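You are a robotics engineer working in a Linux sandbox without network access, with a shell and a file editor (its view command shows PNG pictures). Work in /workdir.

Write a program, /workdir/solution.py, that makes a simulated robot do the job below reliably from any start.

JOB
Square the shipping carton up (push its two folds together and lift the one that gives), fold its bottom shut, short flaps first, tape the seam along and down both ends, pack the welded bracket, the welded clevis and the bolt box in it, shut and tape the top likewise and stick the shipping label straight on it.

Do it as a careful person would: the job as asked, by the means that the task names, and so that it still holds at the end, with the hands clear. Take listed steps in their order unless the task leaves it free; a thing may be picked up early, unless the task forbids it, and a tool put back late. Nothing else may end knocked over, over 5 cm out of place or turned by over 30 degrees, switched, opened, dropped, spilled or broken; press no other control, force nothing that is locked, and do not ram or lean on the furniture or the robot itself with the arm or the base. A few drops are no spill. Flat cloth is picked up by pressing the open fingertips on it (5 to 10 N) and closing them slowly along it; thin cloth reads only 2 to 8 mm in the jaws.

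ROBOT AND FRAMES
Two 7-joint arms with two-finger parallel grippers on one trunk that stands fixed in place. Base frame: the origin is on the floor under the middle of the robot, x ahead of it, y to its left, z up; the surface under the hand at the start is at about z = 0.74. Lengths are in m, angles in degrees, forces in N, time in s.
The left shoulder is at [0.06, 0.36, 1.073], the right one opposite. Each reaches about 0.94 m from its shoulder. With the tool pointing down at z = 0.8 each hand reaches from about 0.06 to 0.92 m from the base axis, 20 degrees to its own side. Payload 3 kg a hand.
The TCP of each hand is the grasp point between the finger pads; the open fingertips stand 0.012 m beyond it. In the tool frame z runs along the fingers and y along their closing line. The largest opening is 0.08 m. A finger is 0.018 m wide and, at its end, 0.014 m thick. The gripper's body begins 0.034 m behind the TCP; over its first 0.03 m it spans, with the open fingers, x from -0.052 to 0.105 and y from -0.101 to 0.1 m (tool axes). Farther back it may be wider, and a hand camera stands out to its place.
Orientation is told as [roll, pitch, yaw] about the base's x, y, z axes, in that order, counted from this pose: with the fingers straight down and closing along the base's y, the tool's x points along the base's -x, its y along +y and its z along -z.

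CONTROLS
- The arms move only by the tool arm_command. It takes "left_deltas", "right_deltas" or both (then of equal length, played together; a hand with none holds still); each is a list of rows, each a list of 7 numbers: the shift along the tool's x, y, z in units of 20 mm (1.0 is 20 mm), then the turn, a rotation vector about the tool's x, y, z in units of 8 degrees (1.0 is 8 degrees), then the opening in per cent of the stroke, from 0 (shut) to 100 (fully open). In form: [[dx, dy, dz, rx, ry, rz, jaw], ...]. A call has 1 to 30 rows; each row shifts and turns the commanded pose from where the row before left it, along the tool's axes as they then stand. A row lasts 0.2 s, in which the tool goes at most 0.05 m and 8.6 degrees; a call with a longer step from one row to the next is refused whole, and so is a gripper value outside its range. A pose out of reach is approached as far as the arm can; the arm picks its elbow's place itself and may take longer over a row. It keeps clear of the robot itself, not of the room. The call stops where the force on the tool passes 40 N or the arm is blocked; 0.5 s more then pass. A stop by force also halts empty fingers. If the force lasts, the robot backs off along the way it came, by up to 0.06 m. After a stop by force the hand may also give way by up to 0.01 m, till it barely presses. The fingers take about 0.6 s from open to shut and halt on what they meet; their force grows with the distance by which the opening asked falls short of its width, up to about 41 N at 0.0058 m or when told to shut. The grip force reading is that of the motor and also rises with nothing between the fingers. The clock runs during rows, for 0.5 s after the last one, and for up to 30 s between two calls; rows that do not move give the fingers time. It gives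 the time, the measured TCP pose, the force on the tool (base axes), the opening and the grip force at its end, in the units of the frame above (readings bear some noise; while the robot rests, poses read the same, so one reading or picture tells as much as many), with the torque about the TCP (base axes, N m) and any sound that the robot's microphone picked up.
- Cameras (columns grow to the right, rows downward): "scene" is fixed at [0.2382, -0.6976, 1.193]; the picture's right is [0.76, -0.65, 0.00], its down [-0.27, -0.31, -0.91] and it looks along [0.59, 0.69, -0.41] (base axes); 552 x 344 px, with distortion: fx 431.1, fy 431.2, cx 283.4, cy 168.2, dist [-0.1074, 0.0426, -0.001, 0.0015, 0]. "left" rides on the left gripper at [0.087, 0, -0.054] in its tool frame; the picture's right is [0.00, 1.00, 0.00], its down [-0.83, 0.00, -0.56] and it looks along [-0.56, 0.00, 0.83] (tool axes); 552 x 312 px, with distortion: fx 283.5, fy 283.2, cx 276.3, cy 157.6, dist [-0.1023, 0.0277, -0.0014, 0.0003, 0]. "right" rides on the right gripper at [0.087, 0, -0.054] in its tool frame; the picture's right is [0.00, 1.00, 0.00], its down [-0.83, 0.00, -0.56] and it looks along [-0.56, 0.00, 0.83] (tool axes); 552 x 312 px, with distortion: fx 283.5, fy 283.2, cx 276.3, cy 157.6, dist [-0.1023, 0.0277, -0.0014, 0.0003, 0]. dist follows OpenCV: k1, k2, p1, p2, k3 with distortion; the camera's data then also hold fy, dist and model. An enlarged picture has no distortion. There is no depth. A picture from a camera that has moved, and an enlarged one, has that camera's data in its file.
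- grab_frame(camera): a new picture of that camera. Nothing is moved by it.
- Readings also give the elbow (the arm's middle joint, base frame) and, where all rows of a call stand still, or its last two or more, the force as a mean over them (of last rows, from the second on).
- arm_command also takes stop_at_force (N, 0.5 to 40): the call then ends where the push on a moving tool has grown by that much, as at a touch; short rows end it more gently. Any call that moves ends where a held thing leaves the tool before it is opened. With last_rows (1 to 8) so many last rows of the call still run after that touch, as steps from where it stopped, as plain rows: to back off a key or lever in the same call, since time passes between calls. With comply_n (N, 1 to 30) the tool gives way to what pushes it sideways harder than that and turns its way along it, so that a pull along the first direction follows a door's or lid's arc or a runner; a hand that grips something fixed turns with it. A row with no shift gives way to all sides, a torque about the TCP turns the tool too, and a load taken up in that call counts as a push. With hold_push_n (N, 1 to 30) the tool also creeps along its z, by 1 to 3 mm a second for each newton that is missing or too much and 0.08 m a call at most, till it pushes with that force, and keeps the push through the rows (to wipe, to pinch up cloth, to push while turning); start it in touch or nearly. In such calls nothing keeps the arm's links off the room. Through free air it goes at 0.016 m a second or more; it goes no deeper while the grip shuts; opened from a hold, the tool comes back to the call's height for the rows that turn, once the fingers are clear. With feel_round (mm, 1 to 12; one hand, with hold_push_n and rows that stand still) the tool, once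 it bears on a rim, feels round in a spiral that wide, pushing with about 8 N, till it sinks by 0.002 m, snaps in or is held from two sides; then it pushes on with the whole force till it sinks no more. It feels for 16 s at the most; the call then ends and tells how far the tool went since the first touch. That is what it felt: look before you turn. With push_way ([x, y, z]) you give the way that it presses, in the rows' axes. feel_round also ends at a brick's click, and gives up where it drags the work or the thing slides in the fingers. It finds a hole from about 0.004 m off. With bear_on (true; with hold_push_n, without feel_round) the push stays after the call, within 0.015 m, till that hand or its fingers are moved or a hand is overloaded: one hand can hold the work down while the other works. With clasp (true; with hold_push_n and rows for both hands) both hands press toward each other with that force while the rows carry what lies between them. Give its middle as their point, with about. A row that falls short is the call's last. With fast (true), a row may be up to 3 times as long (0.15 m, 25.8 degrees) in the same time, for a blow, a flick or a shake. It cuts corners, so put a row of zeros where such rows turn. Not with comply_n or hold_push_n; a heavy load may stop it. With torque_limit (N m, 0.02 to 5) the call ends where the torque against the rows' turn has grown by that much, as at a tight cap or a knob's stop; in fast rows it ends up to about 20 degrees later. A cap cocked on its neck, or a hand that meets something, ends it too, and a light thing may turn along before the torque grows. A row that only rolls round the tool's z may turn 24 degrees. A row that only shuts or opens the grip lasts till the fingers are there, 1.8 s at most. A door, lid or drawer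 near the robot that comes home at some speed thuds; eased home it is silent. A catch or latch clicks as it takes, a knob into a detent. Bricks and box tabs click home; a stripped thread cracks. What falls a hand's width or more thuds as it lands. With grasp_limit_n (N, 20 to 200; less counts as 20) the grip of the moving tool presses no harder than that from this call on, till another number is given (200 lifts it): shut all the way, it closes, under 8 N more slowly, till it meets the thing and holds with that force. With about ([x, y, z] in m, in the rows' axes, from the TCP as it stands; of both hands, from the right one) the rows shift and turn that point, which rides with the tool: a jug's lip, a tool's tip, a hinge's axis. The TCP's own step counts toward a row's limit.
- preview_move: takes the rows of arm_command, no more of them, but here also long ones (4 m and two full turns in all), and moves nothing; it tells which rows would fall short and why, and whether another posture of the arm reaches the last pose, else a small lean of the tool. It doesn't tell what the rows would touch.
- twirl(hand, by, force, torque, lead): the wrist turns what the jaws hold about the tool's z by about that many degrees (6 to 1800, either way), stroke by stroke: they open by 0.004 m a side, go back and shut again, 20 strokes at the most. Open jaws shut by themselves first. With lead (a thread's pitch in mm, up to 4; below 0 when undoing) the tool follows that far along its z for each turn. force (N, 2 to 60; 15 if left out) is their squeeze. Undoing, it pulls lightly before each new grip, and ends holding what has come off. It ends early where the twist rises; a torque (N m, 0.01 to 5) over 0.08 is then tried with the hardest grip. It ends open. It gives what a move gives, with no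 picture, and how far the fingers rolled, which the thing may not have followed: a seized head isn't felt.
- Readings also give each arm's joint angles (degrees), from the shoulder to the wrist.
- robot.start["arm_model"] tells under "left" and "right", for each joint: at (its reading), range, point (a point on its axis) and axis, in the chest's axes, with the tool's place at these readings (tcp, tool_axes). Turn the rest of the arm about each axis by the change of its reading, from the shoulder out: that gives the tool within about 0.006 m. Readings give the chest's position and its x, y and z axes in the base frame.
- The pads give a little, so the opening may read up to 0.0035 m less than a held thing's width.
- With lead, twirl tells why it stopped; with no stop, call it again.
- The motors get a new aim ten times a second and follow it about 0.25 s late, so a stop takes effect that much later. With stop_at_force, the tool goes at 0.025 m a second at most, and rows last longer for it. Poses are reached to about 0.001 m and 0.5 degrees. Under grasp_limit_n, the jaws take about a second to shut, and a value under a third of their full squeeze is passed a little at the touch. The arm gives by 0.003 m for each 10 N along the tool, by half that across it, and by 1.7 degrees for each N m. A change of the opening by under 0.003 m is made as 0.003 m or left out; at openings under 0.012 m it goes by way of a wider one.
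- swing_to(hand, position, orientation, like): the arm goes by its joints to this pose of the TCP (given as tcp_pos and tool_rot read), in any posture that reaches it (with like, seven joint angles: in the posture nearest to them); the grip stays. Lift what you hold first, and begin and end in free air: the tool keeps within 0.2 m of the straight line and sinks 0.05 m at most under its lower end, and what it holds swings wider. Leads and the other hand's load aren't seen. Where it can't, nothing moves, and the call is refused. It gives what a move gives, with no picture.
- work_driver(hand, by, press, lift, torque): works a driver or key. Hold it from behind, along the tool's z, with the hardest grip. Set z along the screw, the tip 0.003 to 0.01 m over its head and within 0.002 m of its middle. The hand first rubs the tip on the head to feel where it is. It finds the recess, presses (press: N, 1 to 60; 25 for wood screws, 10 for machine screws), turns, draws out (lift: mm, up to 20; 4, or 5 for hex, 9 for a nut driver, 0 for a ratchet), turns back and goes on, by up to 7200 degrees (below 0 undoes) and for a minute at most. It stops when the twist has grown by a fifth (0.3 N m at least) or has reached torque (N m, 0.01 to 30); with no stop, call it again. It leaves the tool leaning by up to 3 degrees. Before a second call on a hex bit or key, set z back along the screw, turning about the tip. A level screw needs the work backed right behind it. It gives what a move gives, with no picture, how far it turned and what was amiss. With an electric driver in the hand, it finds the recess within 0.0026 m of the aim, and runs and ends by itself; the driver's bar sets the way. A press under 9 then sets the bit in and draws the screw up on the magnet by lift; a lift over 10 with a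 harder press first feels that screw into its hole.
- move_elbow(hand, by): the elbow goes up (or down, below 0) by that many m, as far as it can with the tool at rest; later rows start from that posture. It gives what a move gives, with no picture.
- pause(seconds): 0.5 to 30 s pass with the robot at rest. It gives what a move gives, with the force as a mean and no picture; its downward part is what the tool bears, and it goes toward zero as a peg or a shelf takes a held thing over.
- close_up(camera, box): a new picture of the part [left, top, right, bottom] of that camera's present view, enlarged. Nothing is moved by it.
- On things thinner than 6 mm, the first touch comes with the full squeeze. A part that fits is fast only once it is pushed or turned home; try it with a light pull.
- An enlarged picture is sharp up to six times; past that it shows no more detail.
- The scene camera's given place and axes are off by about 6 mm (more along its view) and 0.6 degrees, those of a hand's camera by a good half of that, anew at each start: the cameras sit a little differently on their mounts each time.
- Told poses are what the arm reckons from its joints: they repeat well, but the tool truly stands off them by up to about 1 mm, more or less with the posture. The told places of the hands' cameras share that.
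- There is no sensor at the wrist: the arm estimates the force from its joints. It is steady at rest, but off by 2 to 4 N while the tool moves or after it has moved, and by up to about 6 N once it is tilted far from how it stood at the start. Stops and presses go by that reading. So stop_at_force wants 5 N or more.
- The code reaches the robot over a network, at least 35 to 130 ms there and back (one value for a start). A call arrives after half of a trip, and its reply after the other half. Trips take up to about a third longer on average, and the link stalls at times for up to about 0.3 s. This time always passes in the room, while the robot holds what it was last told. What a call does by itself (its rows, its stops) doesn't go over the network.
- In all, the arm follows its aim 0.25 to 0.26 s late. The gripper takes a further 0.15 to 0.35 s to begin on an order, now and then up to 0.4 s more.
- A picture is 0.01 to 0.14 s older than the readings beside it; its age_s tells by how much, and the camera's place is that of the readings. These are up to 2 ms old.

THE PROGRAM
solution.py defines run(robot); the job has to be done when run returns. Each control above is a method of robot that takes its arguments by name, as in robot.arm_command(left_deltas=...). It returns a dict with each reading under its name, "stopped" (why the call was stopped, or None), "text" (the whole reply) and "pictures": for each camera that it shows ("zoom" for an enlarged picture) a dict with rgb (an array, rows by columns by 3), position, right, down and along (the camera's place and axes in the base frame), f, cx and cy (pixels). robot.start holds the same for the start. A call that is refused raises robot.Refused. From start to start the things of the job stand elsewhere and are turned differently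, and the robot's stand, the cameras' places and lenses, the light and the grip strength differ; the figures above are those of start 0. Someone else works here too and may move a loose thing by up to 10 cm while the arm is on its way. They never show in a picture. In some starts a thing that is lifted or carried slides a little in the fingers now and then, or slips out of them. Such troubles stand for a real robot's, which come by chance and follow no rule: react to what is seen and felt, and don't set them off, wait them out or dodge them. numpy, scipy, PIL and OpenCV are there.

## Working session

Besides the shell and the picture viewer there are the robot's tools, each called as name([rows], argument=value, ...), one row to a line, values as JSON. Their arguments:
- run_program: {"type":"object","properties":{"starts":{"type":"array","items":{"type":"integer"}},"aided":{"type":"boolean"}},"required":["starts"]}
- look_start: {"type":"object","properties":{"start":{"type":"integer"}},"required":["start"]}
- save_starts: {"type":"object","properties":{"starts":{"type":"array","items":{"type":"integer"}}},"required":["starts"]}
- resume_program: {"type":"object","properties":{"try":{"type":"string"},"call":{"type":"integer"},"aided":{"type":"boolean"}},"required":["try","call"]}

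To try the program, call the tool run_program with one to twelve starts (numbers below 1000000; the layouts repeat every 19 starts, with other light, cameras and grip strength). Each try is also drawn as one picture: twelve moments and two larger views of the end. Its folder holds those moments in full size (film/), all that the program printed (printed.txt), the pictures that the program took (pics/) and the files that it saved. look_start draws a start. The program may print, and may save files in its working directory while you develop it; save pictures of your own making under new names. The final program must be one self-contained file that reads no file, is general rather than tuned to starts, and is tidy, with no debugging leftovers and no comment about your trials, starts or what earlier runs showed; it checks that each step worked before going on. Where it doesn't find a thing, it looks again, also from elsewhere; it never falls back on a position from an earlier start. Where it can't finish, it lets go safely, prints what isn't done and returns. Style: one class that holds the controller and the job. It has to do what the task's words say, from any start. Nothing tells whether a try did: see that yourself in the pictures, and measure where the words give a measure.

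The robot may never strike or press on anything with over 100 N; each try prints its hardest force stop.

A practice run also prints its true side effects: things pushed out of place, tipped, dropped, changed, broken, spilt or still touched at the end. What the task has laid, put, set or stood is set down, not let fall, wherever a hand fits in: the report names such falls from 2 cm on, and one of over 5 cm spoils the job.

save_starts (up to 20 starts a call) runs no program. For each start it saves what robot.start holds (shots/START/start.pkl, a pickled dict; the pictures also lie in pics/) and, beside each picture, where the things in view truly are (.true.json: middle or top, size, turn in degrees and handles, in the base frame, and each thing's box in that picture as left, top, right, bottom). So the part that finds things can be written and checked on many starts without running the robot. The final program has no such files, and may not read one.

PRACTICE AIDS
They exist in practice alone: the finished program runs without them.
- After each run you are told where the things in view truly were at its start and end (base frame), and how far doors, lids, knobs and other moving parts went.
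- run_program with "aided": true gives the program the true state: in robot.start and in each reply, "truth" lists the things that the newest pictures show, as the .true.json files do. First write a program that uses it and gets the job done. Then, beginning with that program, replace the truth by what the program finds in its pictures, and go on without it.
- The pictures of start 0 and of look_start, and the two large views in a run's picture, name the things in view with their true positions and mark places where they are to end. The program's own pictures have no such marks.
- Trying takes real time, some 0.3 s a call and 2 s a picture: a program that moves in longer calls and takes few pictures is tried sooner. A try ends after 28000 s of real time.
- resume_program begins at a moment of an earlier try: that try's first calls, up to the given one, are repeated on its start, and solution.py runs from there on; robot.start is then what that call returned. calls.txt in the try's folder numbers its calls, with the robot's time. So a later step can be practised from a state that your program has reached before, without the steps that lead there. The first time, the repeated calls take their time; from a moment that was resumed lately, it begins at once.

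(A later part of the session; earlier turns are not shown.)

```bash
cd /workdir; ls dev runs; cat dev/lib0.py
```

```text
dev:
coll.py
kin.py
lib0.py
mk.sh
sheet.py
v.sh
vis.py

runs:
002_start0
003_start0
004_start0
005_start0
006_start0
007_start0
008_start0
009_start0
010_start0
011_start0
012_start0
013_start0
014_start0
015_start0
016_start0
017_start0
018_start0
018_start19
018_start38
019_start0
020_start0
021_start0
022_start0
023_start0
024_start0
025_start0
026_start0
027_start0
028_start0
029_start0
030_start0
031_start0
032_start0
033_start0
034_start0
035_start0
import numpy as np, pickle, json, cv2
from PIL import Image
from scipy.spatial.transform import Rotation as Rot
np.set_printoptions(precision=4,suppress=True,linewidth=160)
R0=np.diag([-1.,1,-1])
def rpy(r): return Rot.from_euler('xyz',r,degrees=True).as_matrix()@R0
def unit(v): v=np.array(v,float); return v/np.linalg.norm(v)
def frame(z,y):
    z=unit(z); y=np.array(y,float); y=unit(y-z*(y@z)); return np.column_stack([np.cross(y,z),y,z])
def rot(axis,deg): return Rot.from_rotvec(unit(axis)*np.radians(deg)).as_matrix()
CAM_P=np.array([0.087,0,-0.054]); CAM_R=np.array([[0,1,0],[-0.8276,0,-0.5613],[-0.5613,0,0.8276]]).T
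class J:
    def __init__(s,robot):
        s.r=robot; s.s=robot.start; s.jaw={h:100*s.s[h+'_width']/.08 for h in('left','right')}
        for h in s.jaw:
            if s.s[h+'_gripper_force']>10: s.jaw[h]=0
            s.jaw[h]=float(np.clip(s.jaw[h],0,100))
        s.cmd={h:s.pose(h) for h in s.jaw}; s.f=open('log.txt','w')
    def log(s,*a,**k): print(*a,file=s.f,flush=True,**k)
    def pose(s,h): return np.array(s.s[h+'_tcp_pos']),rpy(s.s[h+'_tool_rot'])
    def rows(s,h,way,jaw=None,step=.04,turn=8):
        p0,Ra=s.cmd[h]; rows=[]
        if jaw is not None: s.jaw[h]=jaw
        for p,R in way:
            p=p0 if p is None else np.array(p,float); R=Ra if R is None else R
            rv=Rot.from_matrix(Ra.T@R).as_rotvec()
            n=int(max(1,np.ceil(np.linalg.norm(p-p0)/step-1e-6),np.ceil(np.degrees(np.linalg.norm(rv))/turn-1e-6)))
            Rc=Ra
            for i in range(n):
                rows.append([float(v) for v in [*(Rc.T@(p-p0)/n/.02),*(np.degrees(rv)/n/8),s.jaw[h]]])
                Rc=Rc@Rot.from_rotvec(rv/n).as_matrix()
            p0,Ra=p,R
        s.cmd[h]=(p0,Ra)
        return rows
    def show(s,h,tag=''):
        d=s.s; e=1000*(s.pose(h)[0]-s.cmd[h][0]); er=np.degrees(Rot.from_matrix(s.pose(h)[1]@s.cmd[h][1].T).as_rotvec())
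        f=lambda v,n=1:' '.join(f'{x:.{n}f}' for x in v)
        s.log(f"{tag} t={d['time_s']} {h[0]} p={f(np.array(d[h+'_tcp_pos'])*1000)} e={f(e)} r={f(d[h+'_tool_rot'],0)} er={f(er)} F={f(d[h+'_force'])} T={f(d[h+'_ft_torque'],2)} w={d[h+'_width']*1000:.1f} g={d[h+'_gripper_force']} q={f(d[h+'_joint angles'],0)}", *[l[:150] for l in d['text'].split('\n') if not l.startswith(('left_','right_','time_s','chest','left joints','right joints'))])
    def both(s,wl,wr,jl=None,jr=None,tag='',**k):
        A=s.rows('left',wl,jl,1,99); B=s.rows('right',wr,jr,1,99)
        for i in range(0,len(A),30):
            s.s=s.r.arm_command(left_deltas=A[i:i+30],right_deltas=B[i:i+30],**k)
            if s.s['stopped']: s.cmd={h:s.pose(h) for h in s.cmd}; break
        s.show('left',tag); s.show('right',tag); return s.s['stopped']
    def by(s,h,d,R=None,**k): return s.go(h,s.cmd[h][0]+d,R,**k)
    def path(s,h,way,jaw=None,step=.04,turn=8,tag='',**k):
        rows=s.rows(h,way,jaw,step,turn)
        for i in range(0,len(rows),30):
            s.s=s.r.arm_command(**{h+'_deltas':rows[i:i+30]},**k)
            if s.s['stopped']: s.cmd[h]=s.pose(h); break
        if 'out of reach' in s.s['text'] or 'hold_push_n' in k or 'comply_n' in k: s.cmd[h]=s.pose(h)
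        s.show(h,tag); return s.s['stopped']
    def go(s,h,p=None,R=None,**k): return s.path(h,[(p,R)],**k)
    def grip(s,h,jaw,**k): return s.go(h,jaw=jaw,tag='grip',**k)
    def swing(s,h,p,R,like=None):
        o=Rot.from_matrix(R@R0.T).as_euler('xyz',degrees=True)
        k={} if like is None else dict(like=[float(v) for v in like])
        s.s=s.r.swing_to(hand=h,position=[float(v) for v in p],orientation=[float(v) for v in o],**k); s.cmd[h]=s.pose(h); s.show(h,'swing')
    def save(s,p,name):
        Image.fromarray(p['rgb']).save(name+'.png')
        json.dump({k:(v.tolist() if hasattr(v,'tolist') else v) for k,v in p.items() if k!='rgb'},open(name+'.json','w'))
    def zoom(s,cam,box,name):
        r=s.r.close_up(camera=cam,box=[int(b) for b in box]); s.save(r['pictures']['zoom'],'v_'+name); s.last=r; return r['pictures']['zoom']
    def pic(s,cam,name):
        r=s.r.grab_frame(camera=cam); s.save(r['pictures'][cam],'v_'+name); s.last=r; return r['pictures'][cam]
    def truth(s,*names,short=False):
        for t in s.last.get('truth',[]):
            if any(n in t['name'] for n in names):
                if short and 'now' in t: s.log(t['name'].replace('shipping carton ',''),t['now'],end='; ')
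                else: s.log('   ',{k:v for k,v in t.items() if k!='box'})
        if short: s.log()
    def look_pose(s,eye,at,right):
        a=unit(np.array(at)-eye); r=np.array(right,float); r=unit(r-a*(a@r)); C=np.column_stack([r,np.cross(a,r),a])
        R=C@CAM_R.T; return np.array(eye)-R@CAM_P,R
    def zoom_at(s,cam,at,size,name):
        if cam=='scene': c=s.r.start['pictures']['scene'] if 'scene' in s.r.start.get('pictures',{}) else s.pic('scene','sc'); P,C,f,cx,cy=c['position'],np.column_stack([c['right'],c['down'],c['along']]),c['f'],c['cx'],c['cy']; H=344
        else:
            p,R=s.pose(cam); P=p+R@CAM_P; C=R@CAM_R; f,cx,cy=283.5,276,157;H=312
        v=C.T@(np.array(at)-P); x=v[:2]/v[2]; x=x*(1-0.1*(x@x)); u,w=f*x[0]+cx,f*x[1]+cy; hw=f*size/v[2]/2; hh=hw*H/552
        return s.zoom(cam,[max(0,u-hw),max(0,w-hh),min(552,u+hw),min(H,w+hh)],name)
    def T(s,name): return next((t for t in s.last.get('truth',[]) if t['name']==('shipping carton '+name).strip()),None)
    def arc(s,f,n,**k):
        w=[f(i/n) for i in range(1,n+1)]; return s.both([a for a,b in w],[b for a,b in w],**k)
    def move2(s,a,b,step=.04,**k):
        A,B=s.cmd['left'],s.cmd['right']
        rv=lambda R1,R2: Rot.from_matrix(R2@R1.T).as_rotvec()
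        ra,rb=rv(A[1],a[1]),rv(B[1],b[1])
        n=int(np.ceil(max(np.linalg.norm(a[0]-A[0])/step,np.linalg.norm(b[0]-B[0])/step,np.linalg.norm(ra)/.14,np.linalg.norm(rb)/.14,1e-3)))
        return s.arc(lambda t:((A[0]+(a[0]-A[0])*t,Rot.from_rotvec(ra*t).as_matrix()@A[1]),(B[0]+(b[0]-B[0])*t,Rot.from_rotvec(rb*t).as_matrix()@B[1])),n,**k)
    def ang(s,*n):
        s.last=s.r.grab_frame(camera="scene"); s.truth(*n,short=True)
def clasp(c,gap,ang,beta=42):
    b=np.radians(beta); out=[]
    for sg in(1,-1):
        n=np.array([0,sg,0.]); up=np.array([0,0,1.]); z=-n*np.cos(b)-up*np.sin(b); x=n*np.sin(b)-up*np.cos(b); Q=rot([0,1,0],ang)
        out.append((np.array(c)+n*(gap+.015)+Q@up*.001,Q@np.column_stack([x,np.cross(z,x),z])))
    return out
def counter():
    import fcntl
    with open('/workdir/out/counter','r+') as f:
        fcntl.flock(f,fcntl.LOCK_EX); n=int(f.read()); f.seek(0); f.write(str(n+1)); return n
def shortflap(c,zh,s,h,g=25):
    out=[]
    for sg,yaw in((1,-g),(-1,180-g)):
        R=rpy([0,0,yaw]); inw=np.array([0,-sg,0.]); f=R[:,1]*np.sign(R[:,1]@inw)*.047; w=np.array([np.sign(R[0,0]),0,0])
        tip=np.array([c[0],c[1],zh+h])-inw*(.110-s); p=tip+[0,0,.012]-inw*(f@inw)-.004*w
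        out.append((p,R))
    return out
def longflap(c,zh,th,r=.055,beta=50,extra=0,half=.073):
    b=np.radians(beta); t=np.radians(th); out=[]; up=np.array([0,0,1.])
    for sg in(1,-1):
        n=np.array([0,sg,0.]); z=-n*np.cos(b)-up*np.sin(b); x=n*np.sin(b)-up*np.cos(b)
        m=n*np.cos(t)+up*np.sin(t); d=-n*np.sin(t)+up*np.cos(t)
        out.append((np.array([c[0],c[1],zh])+n*half+r*d+m*(.002+extra+.012*np.cos(t-b)+.009*abs(np.sin(t-b))),np.column_stack([x,np.cross(z,x),z])))
    return out
UP=np.array([0,0,1.])
def az(a): return np.array([np.cos(np.radians(a)),np.sin(np.radians(a)),0])
def hand(cam_az,lean=0):
    x=az(cam_az); return rot(np.cross(UP,x),lean)@np.column_stack([x,np.cross(-UP,x),-UP])
def touch(R,point,m,side=0,half=.04):
    """TCP such that the fingertip(s) just touch a plane through point with outer normal m"""
    n=R.T@m; c=np.array([-.009*np.tanh(n[0]*8),side*(half+.007)-(.007*np.tanh(n[1]*8) if side else 0),.012]); return point-R@c,R
class Box:
    def __init__(s,c,a,zw): s.c=np.array([c[0],c[1],zw]); s.a=a; s.e1=az(a); s.e2=az(a+90)
    def at(s,x,y,h=0): return s.c+s.e1*x+s.e2*y+UP*(.051+h)
    def short(s,sg,th,r=.05,off=0,lean=15,g=22,lat=.012):
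        t=np.radians(th); n=s.e1*sg; m=n*np.cos(t)+UP*np.sin(t); d=-n*np.sin(t)+UP*np.cos(t); R=hand(s.a+g-90*sg,lean)
        return touch(R,s.at(sg*.108,sg*lat,-.004)+r*d+m*(.002+off),m,-np.sign(R[:,1]@n))
    def long(s,sg,th,r=.055,off=0,lean=50,x=0):
        t=np.radians(th); n=s.e2*sg; m=n*np.cos(t)+UP*np.sin(t); d=-n*np.sin(t)+UP*np.cos(t)
        return touch(hand(s.a+90*sg,lean),s.at(x,sg*.073)+r*d+m*(.002+off),m)
def up(P,h): return P[0]+UP*h,P[1]
def boxof(j,zw=.866):
    f=j.T(''); a=(f['yaw']+90)%180-90; n=az(a+90); c=np.array(f['centre']); return Box(c+n*.0735*(1 if (np.array([.65,-.17,0])-c)@n>0 else -1),a,zw)
def F(j,tag,*n,pic=True):
    j.log(tag,j.s['time_s'],j.s['left_force'],j.s['right_force'],j.s['stopped'] or '','REACH' if 'reach' in j.s['text'] else '',end=' '); j.pic('scene',tag) if pic else setattr(j,'last',j.r.grab_frame(camera='scene')); j.truth(*(n or ['bottom flap']),short=True)
    t=j.T(''); t and j.log('      ',t['centre'],t['yaw'],t.get('tilt'))
    assert not j.s['stopped']
def gunpose(B,x,h,gam,y=0):
    g=np.radians(gam); X=np.cos(g)*UP-np.sin(g)*B.e1; R=np.column_stack([X,np.cross(B.e2,X),B.e2])
    return B.at(x,y,h+.002)-R@np.array([-.195,-.0335,0]),R
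def jawpath(j,h,way,**k):
    rows=[]
    for p,R,jaw in way: rows+=j.rows(h,[(p,R)],jaw)
    j.s=j.r.arm_command(**{h+'_deltas':rows},**k)
    if j.s['stopped']: j.cmd[h]=j.pose(h)
def hold(B,th,x=-.07,r=.055,off=0,lean=25,cross=60):
    t=np.radians(th); R=hand(B.a+cross+90,lean); y=.073-r*np.sin(t)+.002*np.cos(t); h=r*np.cos(t)+.002*np.sin(t)+off
    half=min(.04,(y+.003)/np.sin(np.radians(cross)))
    return B.at(x,0,h)-R@np.array([.009,0,.012]),R,half/.04*100
def gunpush(B,x,h,gam,ang,F=8,pt=(-.195,-.0335)):
    n=np.array([np.cos(np.radians(ang)),np.sin(np.radians(ang))]); g=np.radians(gam); X=np.array([-np.sin(g),np.cos(g)]); Y=np.array([np.cos(g),np.sin(g)])
    r=pt[0]*X+pt[1]*Y; rp=np.array([-r[1],r[0]]); d=(.00042*n+.022*rp*(rp@n))*F
    q=np.array([x,h])-d-r+(-.195*X-.0335*Y)
    return gunpose(B,q[0],q[1],gam)
```

```bash
cd /workdir; cat dev/mk.sh dev/v.sh dev/vis.py dev/kin.py dev/coll.py; tail -5 runs/035_start0/calls.txt
```

```text
#!/bin/bash
# usage: mk.sh < experiment
cat /workdir/dev/lib0.py - > /workdir/solution.py
#!/bin/bash
# contact sheet of v_*.png of the newest run
d=${RUN:-$(ls -d /workdir/runs/*/ | sort | tail -1)}; cd $d; cut -c1-${W:-300} log.txt | tail -${N:-60}
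python3 /workdir/dev/sheet.py /workdir/out/a.png ${1:-3} ${2:-1} $(ls v_*.png | sort)
import numpy as np, json, cv2
from PIL import Image
def load(name):
    name=name.replace('.png','')
    p=json.load(open(name+'.json')); p={k:(np.array(v) if isinstance(v,list) else v) for k,v in p.items()}
    p['rgb']=np.array(Image.open(name+'.png').convert('RGB')); return p
def project(p,X):
    X=np.asarray(X,float); v=(X-p['position'])@np.column_stack([p['right'],p['down'],p['along']])
    x=v[...,0]/v[...,2]; y=v[...,1]/v[...,2]
    if 'dist' in p:
        k1,k2,p1,p2,k3=p['dist']; r=x*x+y*y; g=1+k1*r+k2*r*r+k3*r**3
        x,y=x*g+2*p1*x*y+p2*(r+2*x*x),y*g+p1*(r+2*y*y)+2*p2*x*y
    return np.stack([p['f']*x+p['cx'],p.get('fy',p['f'])*y+p['cy']],-1)
def ray(p,uv):
    K=np.array([[p['f'],0,p['cx']],[0,p.get('fy',p['f']),p['cy']],[0,0,1]])
    x=cv2.undistortPoints(np.array(uv,float).reshape(-1,1,2),K,np.array(p.get('dist',np.zeros(5)),float)).reshape(-1,2)
    d=np.c_[x,np.ones(len(x))]@np.array([p['right'],p['down'],p['along']]); return d/np.linalg.norm(d,axis=1,keepdims=True)
def tri(obs):
    A=np.zeros((3,3));b=np.zeros(3)
    for p,uv in obs:
        d=ray(p,[uv])[0]; M=np.eye(3)-np.outer(d,d); A+=M; b+=M@p['position']
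    return np.linalg.solve(A,b)
def ortho(p,o,ex,ey,xr,yr,res=0.0004,grid=0.01):
    xs=np.arange(xr[0],xr[1],res); ys=np.arange(yr[1],yr[0],-res)
    X=np.array(o)+xs[None,:,None]*np.array(ex)+ys[:,None,None]*np.array(ey)
    uv=project(p,X).astype(np.float32)
    im=cv2.remap(p['rgb'],uv[...,0],uv[...,1],cv2.INTER_CUBIC)
    if grid:
        ov=im.copy()
        for g in np.arange(np.ceil(xr[0]/grid),xr[1]/grid):
            c=int(round((g*grid-xr[0])/res)); cv2.line(ov,(c,0),(c,len(ys)),(0,255,255),1); cv2.putText(im,str(int(round(g*grid*1000))),(c-8,10),0,.3,(255,255,255))
        for g in np.arange(np.ceil(yr[0]/grid),yr[1]/grid):
            c=int(round((yr[1]-g*grid)/res)); cv2.line(ov,(0,c),(len(xs),c),(0,255,255),1); cv2.putText(im,str(int(round(g*grid*1000))),(0,c+3),0,.3,(255,255,255))
        im=cv2.addWeighted(im,.75,ov,.25,0)
    return im
import numpy as np, pickle
from scipy.spatial.transform import Rotation as Rot
def skew(a): return np.array([[0,-a[2],a[1]],[a[2],0,-a[0]],[-a[1],a[0],0]])
class Arm:
    def __init__(s,start,h):
        m=start['arm_model'][h]; C=np.array(start['chest axes']).T; o=np.array(start['chest position'])
        s.q0=np.radians(m['at']); s.lim=np.radians(m['range']); s.pt=np.array(m['point'])@C.T+o; s.ax=np.array(m['axis'])@C.T
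        s.ax/=np.linalg.norm(s.ax,axis=1,keepdims=True)
        s.tcp=C@m['tcp']+o; s.R=C@np.array(m['tool_axes']).T; s.K=[skew(a) for a in s.ax]; s.K2=[k@k for k in s.K]
    def fk(s,q):
        R=np.eye(3); t=np.zeros(3); P=np.empty((7,3)); A=np.empty((7,3))
        for i in range(7):
            P[i]=R@s.pt[i]+t; A[i]=R@s.ax[i]; d=q[i]-s.q0[i]
            R=R@(np.eye(3)+np.sin(d)*s.K[i]+(1-np.cos(d))*s.K2[i]); t=P[i]-R@s.pt[i]
        return R@s.tcp+t,R@s.R,P,A
    def ik(s,p,R,q,n=60,pull=0.15):
        q=np.array(q,float); mid=s.lim.mean(1); half=np.ptp(s.lim,axis=1)/2
        for k in range(n):
            pp,RR,P,A=s.fk(q); e=np.r_[p-pp,.3*Rot.from_matrix(R@RR.T).as_rotvec()]
            J=np.r_[np.cross(A,pp-P).T,.3*A.T]; Ji=J.T@np.linalg.inv(J@J.T+2e-4*np.eye(6))
            g=-pull*((q-mid)/half)**3*(k<n-8)
            d=Ji@e+g-Ji@(J@g); d*=min(1,.3/max(abs(d).max(),1e-9))
            q=np.clip(q+d,s.lim[:,0]+.02,s.lim[:,1]-.02)
            if np.linalg.norm(e)<2e-4 and abs(d).max()<2e-3: break
        return q,np.linalg.norm(e)
    def margin(s,q): return np.degrees(np.minimum(q-s.lim[:,0],s.lim[:,1]-q).min())
    def follow(s,way,q=None,verbose=True):
        q=s.q0 if q is None else q; p0,Ra=s.fk(q)[:2]; out=[]
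        for p,R in way:
            rv=Rot.from_matrix(Ra.T@R).as_rotvec(); n=int(max(1,np.linalg.norm(p-p0)/.05,np.linalg.norm(rv)/.2)); w=0
            for i in range(1,n+1):
                q,e=s.ik(p0+(p-p0)*i/n,Ra@Rot.from_rotvec(rv*i/n).as_matrix(),q,25); w=max(w,e)
            p0,Ra=p,R; out.append((q,w))
            if verbose: P=s.fk(q)[2]; print(np.round(p,3),'q',np.degrees(q).round().astype(int),'err %.3f'%w,'mar %.0f'%s.margin(q),'elb',P[3].round(2),'wr',P[5].round(2))
        return out
def arms(n=0):
    st=pickle.load(open(f'/workdir/shots/{n}/start.pkl','rb')); return {h:Arm(st,h) for h in('left','right')}
import sys; sys.path.insert(0,'/workdir/dev')
from kin import *
from lib0 import rpy,rot,frame,unit
np.set_printoptions(precision=3,suppress=True,linewidth=160)
HAND=[([0,y,z],.022) for y in np.linspace(-.08,.08,7) for z in(-.055,-.085)]+[([.087,0,-.054],.02),([.05,0,-.08],.012),([-.04,0,-.06],.016),([0,0,-.125],.047),([0,0,-.16],.05)]
def spheres(a,q):
    p,R,P,X=a.fk(q); S=[(p+R@np.array(c),r) for c,r in HAND]
    j7=p-R[:,2]*.207
    S+=[(j7,.052),(j7-R[:,2]*.03,.045),((j7+P[5])/2,.052),(P[5],.058)]
    el=P[3]; fa=P[4]-X[4]*np.sign(X[4]@(P[4]-el))*.384
    S+=[(fa+(P[4]-fa)*t,.062) for t in(0,.15,.3,.45)]+[(fa+(P[4]-fa)*t+X[5]*s*.04,.045) for t in(.6,.75,.9,1) for s in(1,-1)]+[(el,.085)]
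    return np.array([c for c,r in S]),np.array([r for c,r in S])
def gap(A,B): return (np.linalg.norm(A[0][:,None]-B[0][None],axis=2)-A[1][:,None]-B[1][None]).min()
def ik(a,p,R,q=None,j3=45):
    q=(a.q0 if q is None else q).copy(); p0,Ra=a.fk(q)[:2]; rv=Rot.from_matrix(Ra.T@R).as_rotvec(); n=int(max(1,np.linalg.norm(p-p0)/.08,np.linalg.norm(rv)/.3)); mid=a.lim.mean(1); half=np.ptp(a.lim,axis=1)/2
    for i in list(range(1,n+1))+[n]*2:
        pt,Rt=p0+(p-p0)*i/n,Ra@Rot.from_rotvec(rv*i/n).as_matrix()
        for k in range(14):
            pp,RR,P,A=a.fk(q); e=np.r_[pt-pp,.3*Rot.from_matrix(Rt@RR.T).as_rotvec()]
            J=np.r_[np.cross(A,pp-P).T,.3*A.T]; Ji=J.T@np.linalg.inv(J@J.T+2e-4*np.eye(6))
            g=-.3*((q-mid)/half)**7; g[2]+=.3*(np.radians(j3)-q[2]); g*=k<9
            d=Ji@e+g-Ji@(J@g); d*=min(1,.3/max(abs(d).max(),1e-9)); q=np.clip(q+d,a.lim[:,0]+.02,a.lim[:,1]-.02)
    return q,np.linalg.norm(e)
A=arms(0); L,Rr=A['left'],A['right']
def dq(q): return ' '.join('%4d'%v for v in np.degrees(q))
def az(a): return np.array([np.cos(np.radians(a)),np.sin(np.radians(a)),0])
UP=np.array([0,0,1.])
def hand(cam_az,lean):
    x=az(cam_az); z=-UP; R=np.column_stack([x,np.cross(z,x),z]); return rot(np.cross(UP,x),lean)@R
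181 229.4 s grab_frame
182 229.7 s close_up
183 232.6 s arm_command
184 232.7 s grab_frame
185 233.0 s grab_frame
```

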